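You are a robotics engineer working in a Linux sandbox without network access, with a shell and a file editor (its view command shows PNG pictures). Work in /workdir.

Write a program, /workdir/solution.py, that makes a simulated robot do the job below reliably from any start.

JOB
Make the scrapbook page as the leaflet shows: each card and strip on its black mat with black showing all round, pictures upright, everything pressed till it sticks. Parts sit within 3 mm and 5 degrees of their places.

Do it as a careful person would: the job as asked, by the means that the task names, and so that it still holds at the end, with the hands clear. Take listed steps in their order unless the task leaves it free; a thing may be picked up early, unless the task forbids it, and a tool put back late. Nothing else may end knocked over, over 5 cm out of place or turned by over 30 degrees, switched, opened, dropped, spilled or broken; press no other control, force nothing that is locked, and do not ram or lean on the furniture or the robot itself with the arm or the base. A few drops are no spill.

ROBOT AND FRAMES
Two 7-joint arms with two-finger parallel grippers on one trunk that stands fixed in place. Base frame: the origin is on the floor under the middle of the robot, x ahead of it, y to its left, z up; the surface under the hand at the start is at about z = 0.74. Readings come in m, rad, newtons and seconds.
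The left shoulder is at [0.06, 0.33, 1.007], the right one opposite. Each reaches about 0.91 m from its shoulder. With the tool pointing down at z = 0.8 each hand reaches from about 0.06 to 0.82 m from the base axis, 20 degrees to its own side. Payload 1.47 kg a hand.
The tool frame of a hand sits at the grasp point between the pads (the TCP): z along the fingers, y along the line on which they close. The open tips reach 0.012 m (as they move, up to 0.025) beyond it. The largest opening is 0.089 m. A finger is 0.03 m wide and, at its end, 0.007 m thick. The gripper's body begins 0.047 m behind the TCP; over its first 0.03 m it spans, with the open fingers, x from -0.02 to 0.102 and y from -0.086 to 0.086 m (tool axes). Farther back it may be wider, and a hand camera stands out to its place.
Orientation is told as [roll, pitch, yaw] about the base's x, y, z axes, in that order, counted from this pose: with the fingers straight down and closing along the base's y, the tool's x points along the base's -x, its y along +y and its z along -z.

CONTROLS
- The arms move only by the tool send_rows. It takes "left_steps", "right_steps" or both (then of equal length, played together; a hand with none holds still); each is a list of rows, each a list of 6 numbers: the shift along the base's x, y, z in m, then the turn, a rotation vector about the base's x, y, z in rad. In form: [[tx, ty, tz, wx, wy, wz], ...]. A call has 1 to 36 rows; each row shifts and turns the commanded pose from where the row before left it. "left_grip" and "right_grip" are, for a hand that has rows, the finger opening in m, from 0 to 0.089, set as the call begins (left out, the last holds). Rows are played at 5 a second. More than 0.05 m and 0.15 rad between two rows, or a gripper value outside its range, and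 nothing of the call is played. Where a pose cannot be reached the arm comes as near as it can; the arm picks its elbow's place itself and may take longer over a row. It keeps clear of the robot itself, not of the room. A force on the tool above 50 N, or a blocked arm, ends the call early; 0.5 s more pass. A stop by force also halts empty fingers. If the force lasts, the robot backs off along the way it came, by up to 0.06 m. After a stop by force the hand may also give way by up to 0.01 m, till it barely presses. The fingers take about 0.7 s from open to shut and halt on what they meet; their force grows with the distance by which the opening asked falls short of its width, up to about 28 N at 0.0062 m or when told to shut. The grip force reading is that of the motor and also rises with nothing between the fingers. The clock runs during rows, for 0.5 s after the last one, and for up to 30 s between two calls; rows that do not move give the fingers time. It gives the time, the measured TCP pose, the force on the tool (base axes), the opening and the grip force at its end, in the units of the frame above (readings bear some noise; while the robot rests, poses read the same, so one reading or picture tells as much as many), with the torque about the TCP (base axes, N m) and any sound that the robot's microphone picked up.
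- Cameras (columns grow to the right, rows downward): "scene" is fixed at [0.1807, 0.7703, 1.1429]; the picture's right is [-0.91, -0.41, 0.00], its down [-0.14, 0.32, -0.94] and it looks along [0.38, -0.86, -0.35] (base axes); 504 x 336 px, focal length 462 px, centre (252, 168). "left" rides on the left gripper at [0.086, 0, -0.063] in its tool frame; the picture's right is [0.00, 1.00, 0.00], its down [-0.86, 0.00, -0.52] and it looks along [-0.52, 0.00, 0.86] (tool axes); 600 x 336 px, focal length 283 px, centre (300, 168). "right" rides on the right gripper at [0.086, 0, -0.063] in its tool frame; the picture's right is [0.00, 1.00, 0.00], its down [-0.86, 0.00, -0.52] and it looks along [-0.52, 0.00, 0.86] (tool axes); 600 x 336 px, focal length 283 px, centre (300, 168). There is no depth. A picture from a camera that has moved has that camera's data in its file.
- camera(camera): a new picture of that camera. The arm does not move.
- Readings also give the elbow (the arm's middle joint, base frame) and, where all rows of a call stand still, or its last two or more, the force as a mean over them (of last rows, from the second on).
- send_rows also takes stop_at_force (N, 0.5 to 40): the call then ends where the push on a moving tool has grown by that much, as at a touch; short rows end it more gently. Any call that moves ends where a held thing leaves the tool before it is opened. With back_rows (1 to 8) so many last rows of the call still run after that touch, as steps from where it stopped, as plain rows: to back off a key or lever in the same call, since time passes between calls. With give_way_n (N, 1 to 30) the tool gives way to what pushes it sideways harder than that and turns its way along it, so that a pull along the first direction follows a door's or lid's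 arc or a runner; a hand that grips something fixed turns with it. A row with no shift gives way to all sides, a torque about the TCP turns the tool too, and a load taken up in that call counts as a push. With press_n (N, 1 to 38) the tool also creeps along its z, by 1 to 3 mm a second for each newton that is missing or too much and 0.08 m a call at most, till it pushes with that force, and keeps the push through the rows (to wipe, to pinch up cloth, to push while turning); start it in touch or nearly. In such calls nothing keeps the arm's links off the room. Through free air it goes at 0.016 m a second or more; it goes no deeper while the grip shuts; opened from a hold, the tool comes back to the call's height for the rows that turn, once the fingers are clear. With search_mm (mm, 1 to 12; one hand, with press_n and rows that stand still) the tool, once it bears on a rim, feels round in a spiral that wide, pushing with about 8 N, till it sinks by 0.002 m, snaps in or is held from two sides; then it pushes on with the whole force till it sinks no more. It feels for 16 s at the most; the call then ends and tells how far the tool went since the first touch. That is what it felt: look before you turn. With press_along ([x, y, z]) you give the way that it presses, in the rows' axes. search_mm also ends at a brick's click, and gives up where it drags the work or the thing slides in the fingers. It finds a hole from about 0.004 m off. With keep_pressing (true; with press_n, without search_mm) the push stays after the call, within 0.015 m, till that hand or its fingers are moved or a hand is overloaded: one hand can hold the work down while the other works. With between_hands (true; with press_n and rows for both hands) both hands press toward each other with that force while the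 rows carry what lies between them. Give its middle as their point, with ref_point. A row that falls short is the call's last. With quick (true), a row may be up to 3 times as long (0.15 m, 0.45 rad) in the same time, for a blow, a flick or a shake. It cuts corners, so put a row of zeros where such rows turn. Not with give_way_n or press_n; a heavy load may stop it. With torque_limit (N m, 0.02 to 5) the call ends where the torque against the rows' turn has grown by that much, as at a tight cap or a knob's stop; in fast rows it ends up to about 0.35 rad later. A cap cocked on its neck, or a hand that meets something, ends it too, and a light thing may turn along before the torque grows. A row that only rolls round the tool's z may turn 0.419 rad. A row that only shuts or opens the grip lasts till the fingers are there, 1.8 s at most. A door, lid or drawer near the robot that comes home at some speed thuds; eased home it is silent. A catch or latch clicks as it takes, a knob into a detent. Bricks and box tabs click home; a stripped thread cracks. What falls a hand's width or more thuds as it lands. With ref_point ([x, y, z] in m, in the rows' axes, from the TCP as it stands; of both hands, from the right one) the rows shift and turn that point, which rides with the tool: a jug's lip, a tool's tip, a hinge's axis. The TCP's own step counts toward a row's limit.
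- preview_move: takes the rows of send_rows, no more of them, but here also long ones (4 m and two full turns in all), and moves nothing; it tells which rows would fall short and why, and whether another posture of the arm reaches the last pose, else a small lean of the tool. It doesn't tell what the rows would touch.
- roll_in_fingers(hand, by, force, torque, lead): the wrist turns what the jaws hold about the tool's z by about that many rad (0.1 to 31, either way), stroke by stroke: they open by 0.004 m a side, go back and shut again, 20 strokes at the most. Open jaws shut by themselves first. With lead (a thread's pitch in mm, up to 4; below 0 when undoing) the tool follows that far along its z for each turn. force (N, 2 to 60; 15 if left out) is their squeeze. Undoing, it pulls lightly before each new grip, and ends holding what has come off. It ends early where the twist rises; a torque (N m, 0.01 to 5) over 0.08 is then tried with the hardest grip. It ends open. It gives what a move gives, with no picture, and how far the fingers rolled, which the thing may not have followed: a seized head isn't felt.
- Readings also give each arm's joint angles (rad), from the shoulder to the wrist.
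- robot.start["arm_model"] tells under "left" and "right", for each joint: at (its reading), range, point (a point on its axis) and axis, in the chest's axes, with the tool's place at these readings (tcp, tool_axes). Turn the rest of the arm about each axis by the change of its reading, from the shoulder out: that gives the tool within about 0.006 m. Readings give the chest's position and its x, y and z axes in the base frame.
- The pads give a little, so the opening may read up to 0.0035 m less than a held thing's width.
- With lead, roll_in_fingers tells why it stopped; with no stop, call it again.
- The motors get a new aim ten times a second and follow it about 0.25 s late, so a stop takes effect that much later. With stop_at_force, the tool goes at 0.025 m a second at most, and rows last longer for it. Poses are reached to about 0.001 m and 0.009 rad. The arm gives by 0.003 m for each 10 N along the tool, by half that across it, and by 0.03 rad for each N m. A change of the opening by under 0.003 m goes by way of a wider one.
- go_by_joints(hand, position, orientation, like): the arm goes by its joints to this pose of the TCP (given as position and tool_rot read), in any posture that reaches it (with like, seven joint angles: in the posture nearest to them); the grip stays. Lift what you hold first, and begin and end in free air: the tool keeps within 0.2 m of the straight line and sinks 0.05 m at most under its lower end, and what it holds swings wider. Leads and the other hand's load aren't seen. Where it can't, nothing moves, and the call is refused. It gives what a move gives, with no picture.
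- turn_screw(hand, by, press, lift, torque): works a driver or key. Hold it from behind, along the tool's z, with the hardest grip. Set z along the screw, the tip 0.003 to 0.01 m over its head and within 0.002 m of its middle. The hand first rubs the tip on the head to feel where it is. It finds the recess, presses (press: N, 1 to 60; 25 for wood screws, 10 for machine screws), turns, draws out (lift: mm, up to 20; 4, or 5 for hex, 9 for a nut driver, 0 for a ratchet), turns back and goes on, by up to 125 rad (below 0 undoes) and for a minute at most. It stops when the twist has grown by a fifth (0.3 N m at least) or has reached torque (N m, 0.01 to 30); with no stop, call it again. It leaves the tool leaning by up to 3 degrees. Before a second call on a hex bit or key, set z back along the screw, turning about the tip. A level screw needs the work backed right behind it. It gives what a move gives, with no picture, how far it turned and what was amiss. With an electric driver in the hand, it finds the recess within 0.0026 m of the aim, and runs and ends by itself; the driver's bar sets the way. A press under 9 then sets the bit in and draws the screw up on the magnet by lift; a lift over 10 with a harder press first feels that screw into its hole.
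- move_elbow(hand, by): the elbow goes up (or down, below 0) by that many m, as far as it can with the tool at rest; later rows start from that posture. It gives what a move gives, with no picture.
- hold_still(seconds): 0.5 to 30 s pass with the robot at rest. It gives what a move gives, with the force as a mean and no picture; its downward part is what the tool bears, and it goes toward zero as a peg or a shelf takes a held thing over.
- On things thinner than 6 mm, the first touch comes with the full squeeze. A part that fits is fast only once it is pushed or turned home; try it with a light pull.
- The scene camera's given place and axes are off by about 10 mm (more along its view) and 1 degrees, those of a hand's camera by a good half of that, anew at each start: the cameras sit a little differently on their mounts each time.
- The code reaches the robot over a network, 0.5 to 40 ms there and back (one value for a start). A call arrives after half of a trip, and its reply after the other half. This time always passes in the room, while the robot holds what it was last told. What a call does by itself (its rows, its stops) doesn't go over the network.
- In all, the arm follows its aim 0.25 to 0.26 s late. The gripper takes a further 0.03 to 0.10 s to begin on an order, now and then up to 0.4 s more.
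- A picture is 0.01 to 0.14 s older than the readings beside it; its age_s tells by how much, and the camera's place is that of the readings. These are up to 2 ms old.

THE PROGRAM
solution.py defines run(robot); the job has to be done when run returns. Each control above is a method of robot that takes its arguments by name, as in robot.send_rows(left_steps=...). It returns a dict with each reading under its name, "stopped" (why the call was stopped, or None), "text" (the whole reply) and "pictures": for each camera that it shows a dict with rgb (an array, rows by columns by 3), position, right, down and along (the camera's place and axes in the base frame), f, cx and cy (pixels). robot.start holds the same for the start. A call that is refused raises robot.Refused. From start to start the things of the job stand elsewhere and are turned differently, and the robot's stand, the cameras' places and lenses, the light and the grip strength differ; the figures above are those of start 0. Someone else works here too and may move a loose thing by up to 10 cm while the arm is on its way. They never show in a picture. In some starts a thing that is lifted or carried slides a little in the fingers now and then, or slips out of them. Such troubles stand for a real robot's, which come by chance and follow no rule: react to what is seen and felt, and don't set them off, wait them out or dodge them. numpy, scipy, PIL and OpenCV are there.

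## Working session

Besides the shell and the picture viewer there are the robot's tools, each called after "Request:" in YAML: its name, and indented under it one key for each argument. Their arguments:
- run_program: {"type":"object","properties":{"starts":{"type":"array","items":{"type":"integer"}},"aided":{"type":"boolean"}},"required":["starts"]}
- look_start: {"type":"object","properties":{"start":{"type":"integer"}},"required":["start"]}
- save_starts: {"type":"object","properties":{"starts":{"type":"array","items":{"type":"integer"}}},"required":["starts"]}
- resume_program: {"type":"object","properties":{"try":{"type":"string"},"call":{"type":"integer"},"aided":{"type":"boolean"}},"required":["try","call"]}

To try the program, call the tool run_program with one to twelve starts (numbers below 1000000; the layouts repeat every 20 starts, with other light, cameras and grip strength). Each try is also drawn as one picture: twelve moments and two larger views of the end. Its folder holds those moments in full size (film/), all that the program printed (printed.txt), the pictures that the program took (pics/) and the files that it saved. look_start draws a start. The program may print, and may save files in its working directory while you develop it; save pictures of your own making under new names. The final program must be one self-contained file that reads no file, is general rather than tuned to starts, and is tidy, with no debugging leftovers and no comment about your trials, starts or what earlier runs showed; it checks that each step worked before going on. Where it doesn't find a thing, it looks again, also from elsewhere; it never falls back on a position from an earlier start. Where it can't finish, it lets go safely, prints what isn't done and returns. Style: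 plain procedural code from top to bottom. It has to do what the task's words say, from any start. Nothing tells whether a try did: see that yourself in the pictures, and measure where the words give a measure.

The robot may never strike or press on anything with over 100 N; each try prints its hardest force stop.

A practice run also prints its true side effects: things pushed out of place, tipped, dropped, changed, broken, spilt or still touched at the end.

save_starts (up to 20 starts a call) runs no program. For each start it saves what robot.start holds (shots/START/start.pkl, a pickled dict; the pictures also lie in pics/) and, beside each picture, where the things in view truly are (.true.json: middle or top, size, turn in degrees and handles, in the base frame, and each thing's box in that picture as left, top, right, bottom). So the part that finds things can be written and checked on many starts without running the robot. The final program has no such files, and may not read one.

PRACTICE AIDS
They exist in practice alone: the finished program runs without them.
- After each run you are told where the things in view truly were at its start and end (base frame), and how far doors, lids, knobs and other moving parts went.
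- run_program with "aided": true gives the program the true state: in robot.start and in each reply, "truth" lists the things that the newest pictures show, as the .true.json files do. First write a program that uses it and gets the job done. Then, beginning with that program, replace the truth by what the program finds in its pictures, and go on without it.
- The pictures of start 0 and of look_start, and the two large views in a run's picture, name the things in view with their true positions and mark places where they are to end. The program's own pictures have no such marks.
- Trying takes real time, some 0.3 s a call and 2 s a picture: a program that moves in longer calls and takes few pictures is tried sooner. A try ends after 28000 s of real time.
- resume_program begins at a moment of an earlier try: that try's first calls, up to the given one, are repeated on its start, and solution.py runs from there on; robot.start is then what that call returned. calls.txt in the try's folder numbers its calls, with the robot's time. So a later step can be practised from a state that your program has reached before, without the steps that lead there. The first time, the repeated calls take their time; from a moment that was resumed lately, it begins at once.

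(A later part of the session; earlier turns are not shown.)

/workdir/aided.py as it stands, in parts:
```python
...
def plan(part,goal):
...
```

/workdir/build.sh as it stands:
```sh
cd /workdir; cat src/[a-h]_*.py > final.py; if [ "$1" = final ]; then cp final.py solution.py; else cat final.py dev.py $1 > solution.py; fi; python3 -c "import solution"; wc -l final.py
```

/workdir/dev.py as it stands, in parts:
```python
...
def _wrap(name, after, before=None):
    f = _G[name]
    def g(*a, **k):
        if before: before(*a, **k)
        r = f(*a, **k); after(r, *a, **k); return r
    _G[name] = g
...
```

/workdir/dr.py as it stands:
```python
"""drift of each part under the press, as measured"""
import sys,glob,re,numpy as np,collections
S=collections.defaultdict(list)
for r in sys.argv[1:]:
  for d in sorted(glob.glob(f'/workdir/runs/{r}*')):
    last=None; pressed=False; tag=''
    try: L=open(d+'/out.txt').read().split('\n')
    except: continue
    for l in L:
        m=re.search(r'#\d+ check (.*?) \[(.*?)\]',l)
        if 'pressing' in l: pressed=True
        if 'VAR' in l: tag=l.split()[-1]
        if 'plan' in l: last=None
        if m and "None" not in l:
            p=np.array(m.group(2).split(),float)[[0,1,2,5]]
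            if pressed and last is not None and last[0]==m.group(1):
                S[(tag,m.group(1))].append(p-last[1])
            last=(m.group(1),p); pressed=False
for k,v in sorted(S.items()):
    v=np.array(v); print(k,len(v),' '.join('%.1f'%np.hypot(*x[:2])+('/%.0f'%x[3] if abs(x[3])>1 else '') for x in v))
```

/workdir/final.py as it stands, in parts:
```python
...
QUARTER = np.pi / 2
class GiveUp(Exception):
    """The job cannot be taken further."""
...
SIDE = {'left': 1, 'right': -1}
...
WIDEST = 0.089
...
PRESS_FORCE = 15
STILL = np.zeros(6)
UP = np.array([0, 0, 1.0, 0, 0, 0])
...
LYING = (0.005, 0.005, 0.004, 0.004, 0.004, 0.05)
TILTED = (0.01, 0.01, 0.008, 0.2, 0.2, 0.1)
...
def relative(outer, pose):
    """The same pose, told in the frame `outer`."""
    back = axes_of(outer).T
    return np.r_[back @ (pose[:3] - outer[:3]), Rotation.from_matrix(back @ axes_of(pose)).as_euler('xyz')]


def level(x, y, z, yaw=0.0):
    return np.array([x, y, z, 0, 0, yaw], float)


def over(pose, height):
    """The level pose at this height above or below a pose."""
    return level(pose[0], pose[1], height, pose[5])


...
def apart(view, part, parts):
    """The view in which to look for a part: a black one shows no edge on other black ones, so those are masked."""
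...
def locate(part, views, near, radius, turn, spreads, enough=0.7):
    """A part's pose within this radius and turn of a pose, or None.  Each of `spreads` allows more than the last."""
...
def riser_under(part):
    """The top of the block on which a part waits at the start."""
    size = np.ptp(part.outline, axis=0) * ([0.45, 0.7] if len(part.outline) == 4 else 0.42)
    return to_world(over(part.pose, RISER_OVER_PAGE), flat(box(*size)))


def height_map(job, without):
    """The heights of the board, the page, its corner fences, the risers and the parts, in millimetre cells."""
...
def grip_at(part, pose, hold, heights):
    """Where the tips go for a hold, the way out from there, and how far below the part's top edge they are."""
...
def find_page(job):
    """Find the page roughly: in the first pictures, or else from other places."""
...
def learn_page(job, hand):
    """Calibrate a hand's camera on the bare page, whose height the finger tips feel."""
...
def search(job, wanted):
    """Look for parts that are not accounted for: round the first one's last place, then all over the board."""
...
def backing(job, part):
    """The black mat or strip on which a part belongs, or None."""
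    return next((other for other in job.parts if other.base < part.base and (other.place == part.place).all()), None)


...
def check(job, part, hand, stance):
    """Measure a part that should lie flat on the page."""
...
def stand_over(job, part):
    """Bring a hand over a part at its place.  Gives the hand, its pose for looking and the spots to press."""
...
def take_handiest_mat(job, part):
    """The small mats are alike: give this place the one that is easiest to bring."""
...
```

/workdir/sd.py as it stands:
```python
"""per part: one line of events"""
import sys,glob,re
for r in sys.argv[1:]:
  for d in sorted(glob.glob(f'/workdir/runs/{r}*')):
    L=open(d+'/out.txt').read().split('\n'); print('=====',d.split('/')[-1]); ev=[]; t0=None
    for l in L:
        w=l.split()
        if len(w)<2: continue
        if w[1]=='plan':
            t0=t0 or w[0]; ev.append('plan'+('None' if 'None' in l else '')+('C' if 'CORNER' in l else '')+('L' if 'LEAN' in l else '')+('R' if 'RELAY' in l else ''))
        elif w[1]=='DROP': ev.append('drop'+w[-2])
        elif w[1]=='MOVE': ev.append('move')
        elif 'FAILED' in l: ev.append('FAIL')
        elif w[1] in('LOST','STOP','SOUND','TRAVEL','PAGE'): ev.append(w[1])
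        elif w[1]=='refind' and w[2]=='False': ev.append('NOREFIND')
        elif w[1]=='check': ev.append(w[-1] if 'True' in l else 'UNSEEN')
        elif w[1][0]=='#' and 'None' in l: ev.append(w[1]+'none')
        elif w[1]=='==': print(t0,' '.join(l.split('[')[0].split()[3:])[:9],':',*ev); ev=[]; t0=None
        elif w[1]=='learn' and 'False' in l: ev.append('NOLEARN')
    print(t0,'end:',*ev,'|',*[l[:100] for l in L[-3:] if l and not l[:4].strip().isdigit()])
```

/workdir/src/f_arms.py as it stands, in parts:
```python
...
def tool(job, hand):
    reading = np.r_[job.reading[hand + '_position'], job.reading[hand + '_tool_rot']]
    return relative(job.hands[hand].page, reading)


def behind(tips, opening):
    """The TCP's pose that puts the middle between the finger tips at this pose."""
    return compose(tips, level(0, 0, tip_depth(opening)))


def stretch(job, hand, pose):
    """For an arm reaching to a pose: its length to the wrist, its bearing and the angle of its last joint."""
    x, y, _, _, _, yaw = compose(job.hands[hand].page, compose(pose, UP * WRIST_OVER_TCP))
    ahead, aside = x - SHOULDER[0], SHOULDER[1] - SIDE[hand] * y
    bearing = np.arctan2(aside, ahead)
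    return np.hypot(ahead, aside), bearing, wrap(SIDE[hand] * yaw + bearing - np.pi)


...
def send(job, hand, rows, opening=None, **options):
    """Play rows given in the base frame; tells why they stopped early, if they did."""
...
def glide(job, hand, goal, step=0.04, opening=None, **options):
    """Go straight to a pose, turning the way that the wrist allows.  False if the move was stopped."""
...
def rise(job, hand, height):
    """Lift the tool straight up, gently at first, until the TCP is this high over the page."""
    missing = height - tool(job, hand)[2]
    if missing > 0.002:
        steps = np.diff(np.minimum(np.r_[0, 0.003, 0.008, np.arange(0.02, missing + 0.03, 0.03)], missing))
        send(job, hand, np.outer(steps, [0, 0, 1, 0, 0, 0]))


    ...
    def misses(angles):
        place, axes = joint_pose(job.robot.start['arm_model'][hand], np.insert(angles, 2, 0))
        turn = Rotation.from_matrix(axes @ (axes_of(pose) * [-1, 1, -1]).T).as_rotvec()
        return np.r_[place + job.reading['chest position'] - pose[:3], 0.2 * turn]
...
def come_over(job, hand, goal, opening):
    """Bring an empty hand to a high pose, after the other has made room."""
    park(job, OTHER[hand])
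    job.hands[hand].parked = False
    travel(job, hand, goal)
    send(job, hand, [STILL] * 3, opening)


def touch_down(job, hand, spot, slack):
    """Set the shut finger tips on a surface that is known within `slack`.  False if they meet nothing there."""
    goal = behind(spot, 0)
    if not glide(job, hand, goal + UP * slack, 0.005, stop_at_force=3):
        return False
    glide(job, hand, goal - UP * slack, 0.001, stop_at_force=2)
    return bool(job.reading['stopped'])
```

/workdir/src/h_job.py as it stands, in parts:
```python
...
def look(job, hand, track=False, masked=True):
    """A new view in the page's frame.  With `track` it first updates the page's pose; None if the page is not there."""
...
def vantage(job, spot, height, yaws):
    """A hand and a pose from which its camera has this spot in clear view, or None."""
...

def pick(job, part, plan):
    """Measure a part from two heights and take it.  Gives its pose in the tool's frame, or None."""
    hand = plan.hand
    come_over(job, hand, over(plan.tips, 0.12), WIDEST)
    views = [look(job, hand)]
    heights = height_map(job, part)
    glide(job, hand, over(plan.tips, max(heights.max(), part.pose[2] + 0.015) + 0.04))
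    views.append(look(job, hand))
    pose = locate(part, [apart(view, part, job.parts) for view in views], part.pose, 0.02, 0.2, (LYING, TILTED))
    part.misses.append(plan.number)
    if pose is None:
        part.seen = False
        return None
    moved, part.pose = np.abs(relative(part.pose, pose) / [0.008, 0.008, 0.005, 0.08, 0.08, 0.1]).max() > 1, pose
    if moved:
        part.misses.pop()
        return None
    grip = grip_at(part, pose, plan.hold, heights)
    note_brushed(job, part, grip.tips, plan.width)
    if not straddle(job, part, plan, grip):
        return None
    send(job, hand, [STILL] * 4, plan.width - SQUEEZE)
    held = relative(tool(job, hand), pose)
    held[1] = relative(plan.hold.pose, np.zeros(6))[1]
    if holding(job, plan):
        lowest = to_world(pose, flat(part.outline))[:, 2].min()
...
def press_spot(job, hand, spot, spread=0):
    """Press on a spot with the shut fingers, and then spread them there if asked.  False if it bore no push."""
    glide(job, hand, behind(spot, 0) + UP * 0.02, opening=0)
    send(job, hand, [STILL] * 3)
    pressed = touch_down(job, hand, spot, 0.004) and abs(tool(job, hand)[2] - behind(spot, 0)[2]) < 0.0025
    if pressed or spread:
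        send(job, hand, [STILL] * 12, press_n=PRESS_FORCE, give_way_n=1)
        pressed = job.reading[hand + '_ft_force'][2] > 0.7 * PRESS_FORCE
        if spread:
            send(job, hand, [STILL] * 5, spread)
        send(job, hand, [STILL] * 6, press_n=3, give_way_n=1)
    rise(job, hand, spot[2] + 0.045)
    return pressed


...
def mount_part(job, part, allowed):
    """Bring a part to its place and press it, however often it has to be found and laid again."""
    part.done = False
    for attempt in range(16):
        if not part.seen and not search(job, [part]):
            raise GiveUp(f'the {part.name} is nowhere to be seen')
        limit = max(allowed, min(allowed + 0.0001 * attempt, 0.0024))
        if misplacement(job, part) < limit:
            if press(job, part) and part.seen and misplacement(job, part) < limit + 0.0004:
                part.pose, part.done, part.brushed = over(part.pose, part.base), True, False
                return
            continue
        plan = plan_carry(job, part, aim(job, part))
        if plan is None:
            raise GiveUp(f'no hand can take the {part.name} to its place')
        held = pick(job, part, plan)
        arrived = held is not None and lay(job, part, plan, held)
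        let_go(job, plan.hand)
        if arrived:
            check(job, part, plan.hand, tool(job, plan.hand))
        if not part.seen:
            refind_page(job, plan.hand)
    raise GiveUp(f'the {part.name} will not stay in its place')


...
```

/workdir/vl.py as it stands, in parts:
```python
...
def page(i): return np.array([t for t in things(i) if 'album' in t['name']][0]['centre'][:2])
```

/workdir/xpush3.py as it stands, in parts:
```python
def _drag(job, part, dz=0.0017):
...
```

```bash
cd /workdir && python3 - <<'EOF'
import re
def sub(path, old, new):
    s = open(path).read(); assert s.count(old) == 1, (path, old, s.count(old)); open(path, 'w').write(s.replace(old, new))
F, H = 'src/f_arms.py', 'src/h_job.py'
sub(F, '''    """Bring an empty hand to a high pose, after the other has made room."""
''', '''    """Bring an empty hand to a high pose, after the other has made room.  False if it does not get there."""
''')
sub(F, '''    send(job, hand, [STILL] * 3, opening)

''', '''    send(job, hand, [STILL] * 3, opening)
    return np.linalg.norm(tool(job, hand)[:3] - goal[:3]) < 0.01

''')
open(F, 'a').write('''

def push(job, hand, spread=0):
    """Press with the tips where they touch, and then spread them if asked.  False if nothing bore the push."""
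    # A loaded arm gives outward, so the push slants toward the shoulder.
    length, bearing, _ = stretch(job, hand, tool(job, hand))
    slant = 0.7 - 0.58 * length
    way = [-np.sin(slant) * np.cos(bearing), np.sin(slant) * np.sin(bearing) * SIDE[hand], -np.cos(slant)]
    send(job, hand, [STILL] * 12, press_n=PRESS_FORCE * np.cos(slant), press_along=way)
    borne = job.reading[hand + '_ft_force'][2] > 0.7 * PRESS_FORCE
    if spread:
        send(job, hand, [STILL] * 5, spread)
    # A stop by force takes the load off without dragging the tips sideways.
    send(job, hand, [-0.001 * UP] * 5, stop_at_force=2)
    return borne
''')
s = open(H).read()
a, b = s.index('def pick('), s.index("    grip = grip_at(part, pose, plan.hold, heights)")
s = s[:a] + '''def inspect(job, part, hand):
    """Measure a loose part under the hand from two heights.  True if it lies otherwise than was thought."""
    views = [look(job, hand)]
    glide(job, hand, over(tool(job, hand), max(height_map(job, part).max(), part.pose[2] + 0.015) + 0.04))
    views.append(look(job, hand))
    pose = locate(part, [apart(view, part, job.parts) for view in views], part.pose, 0.02, 0.2, (LYING, TILTED))
    part.seen = pose is not None
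    if pose is None:
        return True
    change, part.pose = relative(part.pose, pose), pose
    return (np.abs(change) > [0.008, 0.008, 0.005, 0.08, 0.08, 0.1]).any()


def pick(job, part, plan):
    """Take a part, if a close look finds it as planned.  Gives its pose in the tool's frame, or None."""
    hand = plan.hand
    arrived = come_over(job, hand, over(plan.tips, 0.12), WIDEST)
    if arrived and inspect(job, part, hand) and part.seen:
        return None
    part.misses.append(plan.number)
    if not arrived or not part.seen:
        return None
    pose, heights = part.pose, height_map(job, part)
''' + s[b:]
a, b = s.index("    pressed = touch_down(job, hand, spot, 0.004)"), s.index("    rise(job, hand, spot[2] + 0.045)")
s = s[:a] + '''    touching = touch_down(job, hand, spot, 0.004) and abs(tool(job, hand)[2] - behind(spot, 0)[2]) < 0.0025
    pressed = (touching or spread > 0) and push(job, hand, spread)
''' + s[b:]
open(H, 'w').write(s)
sub(H, '''        if plan is None:
            raise GiveUp(f'no hand can take the {part.name} to its place')
''', '''        if plan is None:
            choice = vantage(job, part.pose, 0.12, (QUARTER, -QUARTER, np.pi))
            if choice is None or attempt > 8:
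                raise GiveUp(f'no hand can take the {part.name} to its place')
            come_over(job, *choice, WIDEST)
            inspect(job, part, choice[0])
            continue
''')
EOF
cat > xdrag.py <<'EOF'

_HOME = {}; _make = make_page
def make_page(job):
    _make(job)
    for h in SIDE: _HOME[h] = _PAGE0[h]
    for part in job.parts:
        if part.look != 'black': _drag(job, part)
_PAGE0 = {}
_wrap('learn_page', lambda r, job, hand: _PAGE0.__setitem__(hand, job.hands[hand].page.copy()))
EOF
cat xpush3.py >> xdrag.py; grep -h DRAG runs/*/out.txt runs/*/printed.txt | tail -40
```

```text
DRAG beach print        left room 1.7  PAGE 0.9  part on page 0.0  (finger 1.2, z 2.1 2.1, F [0.7 1.1 3.2])
DRAG motto card         left room 1.2  PAGE 0.4  part on page 0.0  (finger 1.7, z 1.5 3.3, F [1.2 0.9 2.6])
DRAG hills print        left room 1.3  PAGE -0.0  part on page 0.0  (finger 1.8, z 1.8 3.3, F [-0.5 -0.1  0.1])
DRAG grey band          left room 1.2  PAGE 0.4  part on page -0.0  (finger 2.1, z 1.7 3.2, F [ 2.3 -0.7  2.6])
DRAG orange strip       left room 1.6  PAGE 0.3  part on page -0.0  (finger 1.0, z 1.0 1.1, F [-2.1 -0.9  0.3])
DRAG aeroplane          right room 1.1  PAGE 0.6  part on page 4.0  (finger 3.1, z 2.3 1.4, F [0.5 0.9 0.1])
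DRAG hills print        left room 1.7  PAGE 0.5  part on page 2.8  (finger 2.5, z 1.0 1.2, F [-0.2 -0.2 -0.4])
DRAG left mat           left room 1.4  PAGE 0.8  part on page nan  (finger 2.6, z 0.7 3.0, F [ 1.  -0.5  3.2])
DRAG middle mat         left room 1.4  PAGE 0.3  part on page nan  (finger 3.3, z 1.2 3.3, F [-0.8 -0.8  2.4])
DRAG right mat          left room 1.2  PAGE 0.3  part on page 2.9  (finger 3.4, z 1.2 1.0, F [ 0.7  0.2 -0.7])
DRAG broad black strip  left room 1.0  PAGE 0.5  part on page nan  (finger 4.4, z 0.9 0.0, F [-0.3  0.2  0.8])
DRAG thin black strip   left room 1.7  PAGE 0.9  part on page nan  (finger 2.5, z 1.6 1.8, F [-1.4  0.7 -0.5])
DRAG hills print        left room 1.7  PAGE 1.6  part on page 1.8  (finger 2.6, z 0.3 0.8, F [ 0.4  0.  -0.1])
DRAG hills print        left room 1.9  PAGE 0.2  part on page 2.5  (finger 2.6, z 0.7 0.3, F [ 0.4  0.3 -0.3])
DRAG hills print        left room 1.7  PAGE 0.1  part on page 3.1  (finger 3.4, z 0.3 -0.1, F [-0.1 -0.7 -0.3])
DRAG aeroplane          right room 2.2  PAGE 1.9  part on page 3.9  (finger 2.9, z 0.4 1.2, F [ 0.1 -0.8 -0.4])
DRAG aeroplane          right room 1.6  PAGE -0.1  part on page 2.3  (finger 2.6, z 1.1 2.2, F [-0.2  1.   0.2])
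DRAG aeroplane          right room 1.5  PAGE 0.5  part on page 1.2  (finger 3.5, z 1.2 3.8, F [-0.2  1.   4. ])
DRAG right mat          left room 1.8  PAGE 1.2  part on page nan  (finger 2.3, z 1.2 2.8, F [ 0.7 -0.2  2.2])
DRAG right mat          left room 1.3  PAGE 0.7  part on page nan  (finger 3.7, z 0.9 3.0, F [-1.2 -0.9  3.2])
DRAG right mat          left room 1.6  PAGE 0.7  part on page 0.1  (finger 1.4, z 0.7 2.9, F [0.7 1.1 3.4])
DRAG right mat          left room 1.2  PAGE 0.4  part on page 3.1  (finger 2.3, z 0.6 0.3, F [-0.7 -0.2 -0.4])
DRAG left mat           left room 1.3  PAGE -0.2  part on page nan  (finger 3.8, z 1.1 0.9, F [ 0.6 -0.7 -0.1])
DRAG left mat           left room 1.4  PAGE -0.0  part on page nan  (finger 2.8, z 2.9 2.4, F [-0.5  1.  -0.5])
DRAG broad black strip  left room 1.3  PAGE 0.0  part on page nan  (finger 3.6, z 0.9 3.3, F [-3.1  0.7  4.9])
DRAG broad black strip  left room 1.2  PAGE 1.3  part on page nan  (finger 3.2, z 1.0 -0.1, F [0.3 0.6 1. ])
```

```bash
cd /workdir && grep -l DRAG runs/*/out.txt runs/*/printed.txt; for f in $(grep -l DRAG runs/*/out.txt); do echo "== $f"; grep -E "DRAG|pressing|RES|EXP|== done" $f | cut -c1-150 | tail -40; done; ls runs/021* runs/022* | head -30
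```

```text
runs/027_start7/out.txt
runs/028_start7/out.txt
runs/029_start7/out.txt
runs/030_start7/out.txt
runs/031_start7/out.txt
== runs/027_start7/out.txt
DRAG beach print        left room 1.7  PAGE 0.9  part on page 0.0  (finger 1.2, z 2.1 2.1, F [0.7 1.1 3.2])
DRAG motto card         left room 1.2  PAGE 0.4  part on page 0.0  (finger 1.7, z 1.5 3.3, F [1.2 0.9 2.6])
DRAG hills print        left room 1.3  PAGE -0.0  part on page 0.0  (finger 1.8, z 1.8 3.3, F [-0.5 -0.1  0.1])
DRAG grey band          left room 1.2  PAGE 0.4  part on page -0.0  (finger 2.1, z 1.7 3.2, F [ 2.3 -0.7  2.6])
DRAG orange strip       left room 1.6  PAGE 0.3  part on page -0.0  (finger 1.0, z 1.0 1.1, F [-2.1 -0.9  0.3])
DRAG aeroplane          right room 1.1  PAGE 0.6  part on page 4.0  (finger 3.1, z 2.3 1.4, F [0.5 0.9 0.1])
== runs/028_start7/out.txt
DRAG hills print        left room 1.7  PAGE 0.5  part on page 2.8  (finger 2.5, z 1.0 1.2, F [-0.2 -0.2 -0.4])
DRAG left mat           left room 1.4  PAGE 0.8  part on page nan  (finger 2.6, z 0.7 3.0, F [ 1.  -0.5  3.2])
DRAG middle mat         left room 1.4  PAGE 0.3  part on page nan  (finger 3.3, z 1.2 3.3, F [-0.8 -0.8  2.4])
DRAG right mat          left room 1.2  PAGE 0.3  part on page 2.9  (finger 3.4, z 1.2 1.0, F [ 0.7  0.2 -0.7])
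DRAG broad black strip  left room 1.0  PAGE 0.5  part on page nan  (finger 4.4, z 0.9 0.0, F [-0.3  0.2  0.8])
DRAG thin black strip   left room 1.7  PAGE 0.9  part on page nan  (finger 2.5, z 1.6 1.8, F [-1.4  0.7 -0.5])
== runs/029_start7/out.txt
DRAG hills print        left room 1.7  PAGE 1.6  part on page 1.8  (finger 2.6, z 0.3 0.8, F [ 0.4  0.  -0.1])
DRAG hills print        left room 1.9  PAGE 0.2  part on page 2.5  (finger 2.6, z 0.7 0.3, F [ 0.4  0.3 -0.3])
DRAG hills print        left room 1.7  PAGE 0.1  part on page 3.1  (finger 3.4, z 0.3 -0.1, F [-0.1 -0.7 -0.3])
DRAG aeroplane          right room 2.2  PAGE 1.9  part on page 3.9  (finger 2.9, z 0.4 1.2, F [ 0.1 -0.8 -0.4])
DRAG aeroplane          right room 1.6  PAGE -0.1  part on page 2.3  (finger 2.6, z 1.1 2.2, F [-0.2  1.   0.2])
DRAG aeroplane          right room 1.5  PAGE 0.5  part on page 1.2  (finger 3.5, z 1.2 3.8, F [-0.2  1.   4. ])
== runs/030_start7/out.txt
DRAG right mat          left room 1.8  PAGE 1.2  part on page nan  (finger 2.3, z 1.2 2.8, F [ 0.7 -0.2  2.2])
DRAG right mat          left room 1.3  PAGE 0.7  part on page nan  (finger 3.7, z 0.9 3.0, F [-1.2 -0.9  3.2])
== runs/031_start7/out.txt
1142    pressing [0.5, -0.1, 15.4]
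DRAG right mat          left room 1.6  PAGE 0.7  part on page 0.1  (finger 1.4, z 0.7 2.9, F [0.7 1.1 3.4])
DRAG right mat          left room 1.2  PAGE 0.4  part on page 3.1  (finger 2.3, z 0.6 0.3, F [-0.7 -0.2 -0.4])
DRAG left mat           left room 1.3  PAGE -0.2  part on page nan  (finger 3.8, z 1.1 0.9, F [ 0.6 -0.7 -0.1])
DRAG left mat           left room 1.4  PAGE -0.0  part on page nan  (finger 2.8, z 2.9 2.4, F [-0.5  1.  -0.5])
1302    pressing [-0.4, 0.4, 14.6]
1313    pressing [-0.9, 0.5, 16.7]
1325    pressing [0.0, -0.6, 15.4]
DRAG broad black strip  left room 1.3  PAGE 0.0  part on page nan  (finger 3.6, z 0.9 3.3, F [-3.1  0.7  4.9])
DRAG broad black strip  left room 1.2  PAGE 1.3  part on page nan  (finger 3.2, z 1.0 -0.1, F [0.3 0.6 1. ])
runs/021_start7:
calls.txt
film
film.png
out.txt
pics
printed.txt
solution.py

runs/022_start7:
calls.txt
film
film.png
out.txt
pics
printed.txt
solution.py
```

```bash
cd /workdir && cat > xdrag.py <<'EOF'

_HOME = {}; _mount = mount_part
def mount_part(job, part, allowed):
    _mount(job, part, allowed)
    if allowed < .0025:
        _drag(job, part, .0012 if part.look == 'black' else .0015)
        check(job, part, *stand_over(job, part)[:2]); part.seen = True; part.pose = over(part.pose, part.base)
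_wrap('learn_page', lambda r, job, hand: _HOME.__setitem__(hand, job.hands[hand].page.copy()))
def make_page(job):
    find_page(job); [learn_page(job, h) for h in SIDE]; search(job, job.parts); job.risers = [riser_under(p) for p in job.parts if p.seen]
    for part in job.parts:
        take_handiest_mat(job, part); mount_part(job, part, .0024)
def misplacement(job, part, f=misplacement):
    u = backing(job, part)
    if u is None or part.pose is None: return f(job, part)
    keep = u.pose; u.pose = level(*u.place, 0); r = f(job, part); u.pose = keep; return r
def aim(job, part): return level(*part.place, part.base)
EOF
cat xpush3.py >> xdrag.py; sh build.sh xdrag.py
```

```text
1149 final.py
```

Request:
run_program:
  starts: [2,19]
  aided: true

```text
start 2: the program ran to its end; ended at 1598 s after 1096 calls; force stops 0; side effects: none; picture: runs/042_start2/film.png
truly, at the start (base frame, m): thin black strip middle [0.57, 0.285, 0.756], turned 0.0 degrees; orange pattern strip middle [0.57, 0.23, 0.756], turned 0.0 degrees; small black mat middle [0.645, -0.292, 0.756], turned -90.0 degrees; small beach print middle [0.645, -0.178, 0.756], turned -90.0 degrees; small black mat middle [0.535, -0.292, 0.756], turned -90.0 degrees; motto card middle [0.535, -0.178, 0.756], turned -90.0 degrees; small black mat middle [0.425, -0.292, 0.756], turned -90.0 degrees; small hills print middle [0.425, -0.178, 0.756], turned -90.0 degrees; broad black strip middle [0.57, 0.414, 0.756], turned 0.0 degrees; grey marbled band middle [0.57, 0.346, 0.756], turned 0.0 degrees; gold chipboard star middle [0.412, 0.245, 0.757], turned -90.0 degrees; brown chipboard compass middle [0.41, 0.315, 0.756], turned -90.0 degrees; red chipboard aeroplane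 middle [0.41, 0.385, 0.757], turned -90.0 degrees; polka-dot album page middle [0.53, 0.04, 0.747], turned -90.0 degrees; pink project board middle [0.53, 0.04, 0.747], turned -90.0 degrees
truly, at the end (base frame, m): thin black strip middle [0.613, 0.041, 0.75], turned -90.0 degrees; orange pattern strip middle [0.616, 0.041, 0.754], turned -90.0 degrees; small black mat middle [0.536, -0.053, 0.75], turned -90.0 degrees; small beach print middle [0.541, 0.135, 0.754], turned -91.0 degrees; small black mat middle [0.537, 0.043, 0.75], turned -90.0 degrees; motto card middle [0.54, 0.041, 0.754], turned -90.0 degrees; small black mat middle [0.545, 0.135, 0.75], turned -90.0 degrees; small hills print middle [0.453, 0.015, 0.754], turned 33.0 degrees; broad black strip middle [0.459, 0.04, 0.75], turned -90.0 degrees; grey marbled band middle [0.404, 0.087, 0.753], turned -39.0 degrees; gold chipboard star middle [0.407, -0.072, 0.75], turned -92.0 degrees; brown chipboard compass middle [0.365, 0.175, 0.749], turned -99.0 degrees; red chipboard aeroplane middle [0.66, -0.07, 0.75], turned -88.0 degrees
The page is finished.

start 19: the program ran to its end; ended at 1588 s after 1063 calls; force stops 0; side effects: none; picture: runs/042_start19/film.png
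truly, at the start (base frame, m): thin black strip middle [0.42, 0.335, 0.756], turned 0.0 degrees; orange pattern strip middle [0.42, 0.28, 0.756], turned 0.0 degrees; small black mat middle [0.495, -0.242, 0.756], turned -90.0 degrees; small beach print middle [0.495, -0.128, 0.756], turned -90.0 degrees; small black mat middle [0.385, -0.242, 0.756], turned -90.0 degrees; motto card middle [0.385, -0.128, 0.756], turned -90.0 degrees; small black mat middle [0.275, -0.242, 0.756], turned -90.0 degrees; small hills print middle [0.275, -0.128, 0.756], turned -90.0 degrees; broad black strip middle [0.42, 0.464, 0.756], turned 0.0 degrees; grey marbled band middle [0.42, 0.396, 0.756], turned 0.0 degrees; gold chipboard star middle [0.262, 0.295, 0.757], turned -90.0 degrees; brown chipboard compass middle [0.26, 0.365, 0.756], turned -90.0 degrees; red chipboard aeroplane middle [0.26, 0.435, 0.757], turned -90.0 degrees; polka-dot album page middle [0.38, 0.09, 0.747], turned -90.0 degrees; pink project board middle [0.38, 0.09, 0.747], turned -90.0 degrees; scrapbook page leaflet middle [0.706, 0.126, 0.873], turned -101.0 degrees
truly, at the end (base frame, m): small black mat middle [0.39, -0.002, 0.75], turned -90.0 degrees; small black mat middle [0.395, 0.092, 0.75], turned -90.0 degrees; motto card middle [0.391, 0.091, 0.754], turned -90.0 degrees; broad black strip middle [0.308, 0.091, 0.75], turned -90.0 degrees; grey marbled band middle [0.31, 0.09, 0.754], turned -90.0 degrees; gold chipboard star middle [0.258, -0.018, 0.75], turned -89.0 degrees; brown chipboard compass middle [0.257, 0.199, 0.75], turned -91.0 degrees
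The page is finished.
```

```bash
cd /workdir && python3 sd.py 042; python3 dr.py 042; grep -h DRAG runs/042*/out.txt
```

```text
===== 042_start19
131 left mat : plan 1.4 1.6
227 middle ma : 0.6 plan 0.8 0.6
321 right mat : 4.9 plan 1.1 0.9
408 broad bla : 1.9 plan 1.3 1.3
547 thin blac : 3.0 plan 1.1 1.1
663 beach pri : 1.5 plan 0.3 0.3
760 motto car : 0.4 plan 0.9 0.9
845 hills pri : 0.6 plan STOP LOST plan 0.5 0.5
959 grey band : 1.9 plan 0.9 0.8
1069 orange st : 0.9 plan 0.7 0.8
1184 aeroplane : 1.0 plan 2.8 plan 1.2 1.4
1332 compass : 2.3 plan 10.9 plan 0.7 0.7
1454 star : 1.7 plan 2.8 plan 0.9 1.0
None end: 1.4 | The page is finished.
===== 042_start2
136 left mat : plan 0.5 0.4
229 middle ma : 3.3 plan 1.5 1.5
325 right mat : 3.0 plan 1.9 1.9
422 broad bla : 2.7 plan 0.7 0.8
552 thin blac : 0.8 plan 0.6 0.5
682 beach pri : 3.6 plan 0.6 0.7
772 motto car : 0.7 plan 14.9 plan FAIL 0.9
867 hills pri : 0.9 plan 0.3 0.4
954 grey band : #75none #76none #77none UNSEEN plan 0.3 0.3
1072 orange st : 1.7 plan 1.0 1.0
1197 aeroplane : 1.0 planC 0.7 0.8
1301 compass : TRAVEL TRAVEL 3.9 plan 4.9 plan 1.5 1.7
1428 star : 5.7 plan 3.4 plan FAIL plan FAIL plan 1.4 1.5
None end: 4.5 | The page is finished.
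('', 'beach print') 2 0.2 0.0
('', 'broad black strip') 2 0.0 0.1
('', 'compass') 2 0.1 0.1
('', 'grey band') 2 0.2 0.0
('', 'hills print') 2 0.0 0.1
('', 'left mat') 2 0.2 0.2
('', 'middle mat') 2 0.3 0.1
('', 'motto card') 1 0.0
('', 'orange strip') 2 0.0 0.1
('', 'right mat') 2 0.3 0.1
('', 'star') 2 0.1 0.1
('', 'thin black strip') 2 0.0 0.1
DRAG left mat           right room 1.5  PAGE 0.8  part on page -0.0  (finger 2.7, z 1.3 2.8, F [ 1.4 -0.1  2.2])
DRAG middle mat         right room 1.4  PAGE 1.1  part on page 4.2  (finger 4.1, z 0.9 1.4, F [ 0.  -0.2  0.1])
DRAG right mat          right room 1.4  PAGE 0.2  part on page 0.0  (finger 2.9, z 1.4 2.9, F [0.9 0.1 3. ])
DRAG broad black strip  left room 1.7  PAGE 1.3  part on page 2.0  (finger 3.6, z 1.3 0.7, F [-0.7 -0.1 -0.9])
DRAG thin black strip   left room 1.1  PAGE 0.4  part on page 2.1  (finger 3.3, z 1.5 3.2, F [-0.5  0.9  3. ])
DRAG beach print        right room 1.6  PAGE 0.2  part on page 0.0  (finger 2.6, z 1.6 3.5, F [0.4 0.9 2.7])
DRAG motto card         right room 1.5  PAGE 0.2  part on page -0.0  (finger 2.9, z 2.0 3.0, F [1.7 0.9 2.5])
DRAG hills print        left room 1.3  PAGE 1.3  part on page 1.4  (finger 3.2, z 1.4 1.0, F [ 0.4 -1.1  0.2])
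DRAG grey band          left room 1.4  PAGE 0.6  part on page -0.0  (finger 3.4, z 1.9 3.2, F [-1.8  1.1  4.8])
DRAG orange strip       left room 1.4  PAGE -0.0  part on page 1.1  (finger 3.0, z 1.3 3.0, F [0.8 0.  2.5])
DRAG aeroplane          right room 1.9  PAGE 1.1  part on page 0.7  (finger 2.2, z 1.6 1.8, F [ 0.3 -4.2 -0.1])
DRAG compass            left room 1.1  PAGE 1.2  part on page 1.3  (finger 3.7, z 1.8 2.1, F [ 0.9 -0.4  2. ])
DRAG star               right room 1.6  PAGE 2.0  part on page 0.4  (finger 3.0, z 0.9 0.9, F [ 1.6 -2.7  0.7])
DRAG left mat           right room 1.2  PAGE 1.0  part on page 3.8  (finger 3.7, z 1.5 1.2, F [-0.3 -0.5  0.1])
DRAG middle mat         right room 2.2  PAGE 0.8  part on page 1.0  (finger 3.0, z 1.0 1.5, F [0.4 0.1 0.9])
DRAG right mat          right room 1.6  PAGE 1.1  part on page 1.0  (finger 3.3, z 1.6 1.1, F [-0.3  0.4 -0.5])
DRAG broad black strip  left room 1.2  PAGE 0.5  part on page 0.0  (finger 2.8, z 1.0 3.0, F [-1.7  1.3  4.1])
DRAG thin black strip   left room 1.5  PAGE 0.3  part on page 3.6  (finger 3.4, z 1.0 0.8, F [-0.2 -0.2  0. ])
DRAG beach print        right room 1.4  PAGE -0.1  part on page -0.1  (finger 2.3, z 1.7 3.2, F [1.2 0.3 2.7])
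DRAG motto card         left room 1.5  PAGE 0.0  part on page 1.4  (finger 3.0, z 1.0 3.5, F [ 1.9 -0.6  3.3])
DRAG hills print        right room 1.5  PAGE 0.1  part on page nan  (finger 3.0, z 1.6 3.0, F [2.1 0.5 1.3])
DRAG grey band          left room 1.7  PAGE 0.0  part on page 1.5  (finger 2.7, z 1.5 3.2, F [0.9 1.2 2.7])
DRAG orange strip       left room 1.6  PAGE 0.2  part on page 0.0  (finger 2.6, z 1.3 3.8, F [1.3 1.7 4. ])
DRAG aeroplane          left room 1.9  PAGE 1.5  part on page 3.1  (finger 3.7, z 1.2 1.5, F [ 0.3 -0.3 -0.2])
DRAG compass            left room 1.2  PAGE 0.1  part on page 4.5  (finger 3.8, z 1.9 1.3, F [-0.3  0.   0.1])
DRAG star               right room 1.7  PAGE 0.5  part on page 2.8  (finger 3.2, z 1.3 2.2, F [-1.2  0.2  0. ])
```

```bash
cd /workdir && awk '$1>=860 && $1<=960' runs/042_start2/out.txt | grep -v settle | cut -c1-170; echo ...; awk '$1>=1255 && $1<=1440' runs/042_start2/out.txt | grep -v settle| cut -c1-170
```

```text
 864   #67 measure motto card [ 9.3  0.4  3.9  0.1 -0.   0.1] | [10.  0.  4.  0.]
 867   #68 check motto card [ 9.3  0.4  3.9 -0.  -0.   0. ] | [10.  0.  4.  0.]
 867  check motto card True off 0.9
 867  plan hills print right 64 cost 11.0 tips [-105.  -218.2    3.2    0.     0.   -89.9] 
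 881   #70 inspect hills print [-104.4 -218.1    6.1   -0.     0.     0.2] | [-105. -218.    6.    0.]
 889  picked 0.051 24.2 [ -0.2   0.  -20.1  -0.3  -0.1  90.1]
 893   #71 carry hills print [ 10.5 -92.8  11.5  -0.1  -0.3   0. ] | [ 11. -93.  12.   0.]
 898  laid [ 10.1 -93.8   0.2] tip z 5.6 [0.8, -0.6, -0.7]
 903   #72 check hills print [  9.9 -93.8   4.   -0.1  -0.    0.1] | [ 10. -94.   4.   0.]
 903  check hills print True off 0.3
 911    touch True -0.1
 914    pressing [-0.9, 0.4, 13.4]
 918   #73 check hills print [  9.9 -93.7   4.   -0.2  -0.    0.1] | [ 10. -94.   4.   0.]
 918  check hills print True off 0.4
 918 == done hills print [-0.1  0.3  0.   0.   0.   0.1]
 929   #74 measure hills print [  9.9 -93.8   3.9   0.2  -0.    0. ] | [ 10. -94.   4.   0.]
 946   #75 measure hills print None | [ 58. -94.  31.  -8.] tilt 86
 949   #76 check hills print None | [ 57. -95.  45.  -8.] tilt 85
 954   #77 check hills print None | [ 54. -93.  81.  -7.] tilt 84
 954  check hills print False off 0.4
 954  plan grey band left 4 cost 11.2 tips [  74.3  306.     4.3    0.     0.  -180. ] 
...
1259   #98 check aeroplane [ 126.2 -114.4   -0.3   -0.     0.     0. ] | [ 126.  -114.    -0.5    0. ]
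1259  check aeroplane True off 0.8
1259 == done aeroplane [-0.8  0.2  0.   0.   0.   0. ]
1262    TRAVEL SHORT [ 127.  -114.7  110.     0.     0.     0. ] [ 123.6 -111.9  109.1    0.1   -0.1   90.2]
1266   #99 measure aeroplane [ 126.1 -114.5   -0.1   -0.     0.    -0.1] | [ 126.  -114.    -0.5    0. ]
1285   #100 measure aeroplane [ 126.1 -111.4   -0.1   -0.     0.     1.2] | [ 127.  -110.    -0.5    1. ]
1298    TRAVEL SHORT [ 126.2 -114.4  110.     0.     0.   -90. ] [ 124.  -114.6  106.4    0.1    0.1  -89.8]
1301   #101 check aeroplane [ 126.4 -111.3   -0.3   -0.    -0.     1.2] | [ 127.  -110.    -0.5    1. ]
1301  check aeroplane True off 3.9
1301  plan compass left 16 cost 9.2 tips [-121.7  275.4    2.4    0.     0.   150. ] 
1312   #103 inspect compass [-120.2  275.2    5.3    0.    -0.    -0.2] | [-120.  275.    6.    0.]
1324  picked 0.0358 21.5 [   0.1    0.   -22.    -0.4    0.4 -149.6]
1328   #104 carry compass [-122.3  110.2   10.1    0.9    1.1    0.8] | [-122.  109.   11.    1.]
1333  laid [-124.2  109.6   -0. ] tip z 1.3 [-0.3, -0.7, -0.2]
1338   #105 check compass [-120.8  113.6   -0.     0.     0.    -0.3] | [-121.  113.    0.    0.]
1338  check compass True off 4.9
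1338  plan compass left 16 cost 8.9 tips [-120.8  113.6    0.     0.     0.   149.7] 
1346   #107 inspect compass [-120.5  113.6    0.3    0.     0.    -0.5] | [-121.  113.    0.    0.]
1355  picked 0.0357 24.7 [  -0.7    0.   -24.8    0.1    0.2 -149.9]
1358   #108 carry compass [-125.5  110.1    5.2    1.4    1.    -0.3] | [-126.  109.    5.    0.]
1367  laid [-123.6  111.1   -0.4] tip z 1.8 [-0.4, 1.4, 0.2]
1372   #109 check compass [-123.7  110.9    0.    -0.     0.    -0.9] | [-124.  110.    0.   -1.]
1372  check compass True off 1.5
1383    touch True -0.1
1386    pressing [-0.1, 0.3, 15.9]
1390   #110 check compass [-123.7  111.     0.    -0.     0.    -1.2] | [-124.  110.    0.   -1.]
1390  check compass True off 1.7
1390 == done compass [ 0.3  1.   0.   0.   0.  -1.2]
1398   #111 measure compass [-123.7  110.8    0.     0.    -0.    -1. ] | [-124.  110.    0.   -1.]
1416   #112 measure compass [-123.6  115.2    0.    -0.    -0.    -1. ] | [-124.  115.    0.   -1.]
1428   #113 check compass [-123.6  115.3   -0.    -0.     0.    -0.9] | [-124.  115.    0.   -1.]
1428  check compass True off 5.7
1428  plan star left 16 cost 8.8 tips [-121.2  205.9    2.4    0.     0.   161.9] 
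1438   #115 inspect star [-121.2  205.     5.2   -0.     0.    -0. ] | [-120.9  204.     6.5    0. ]
```

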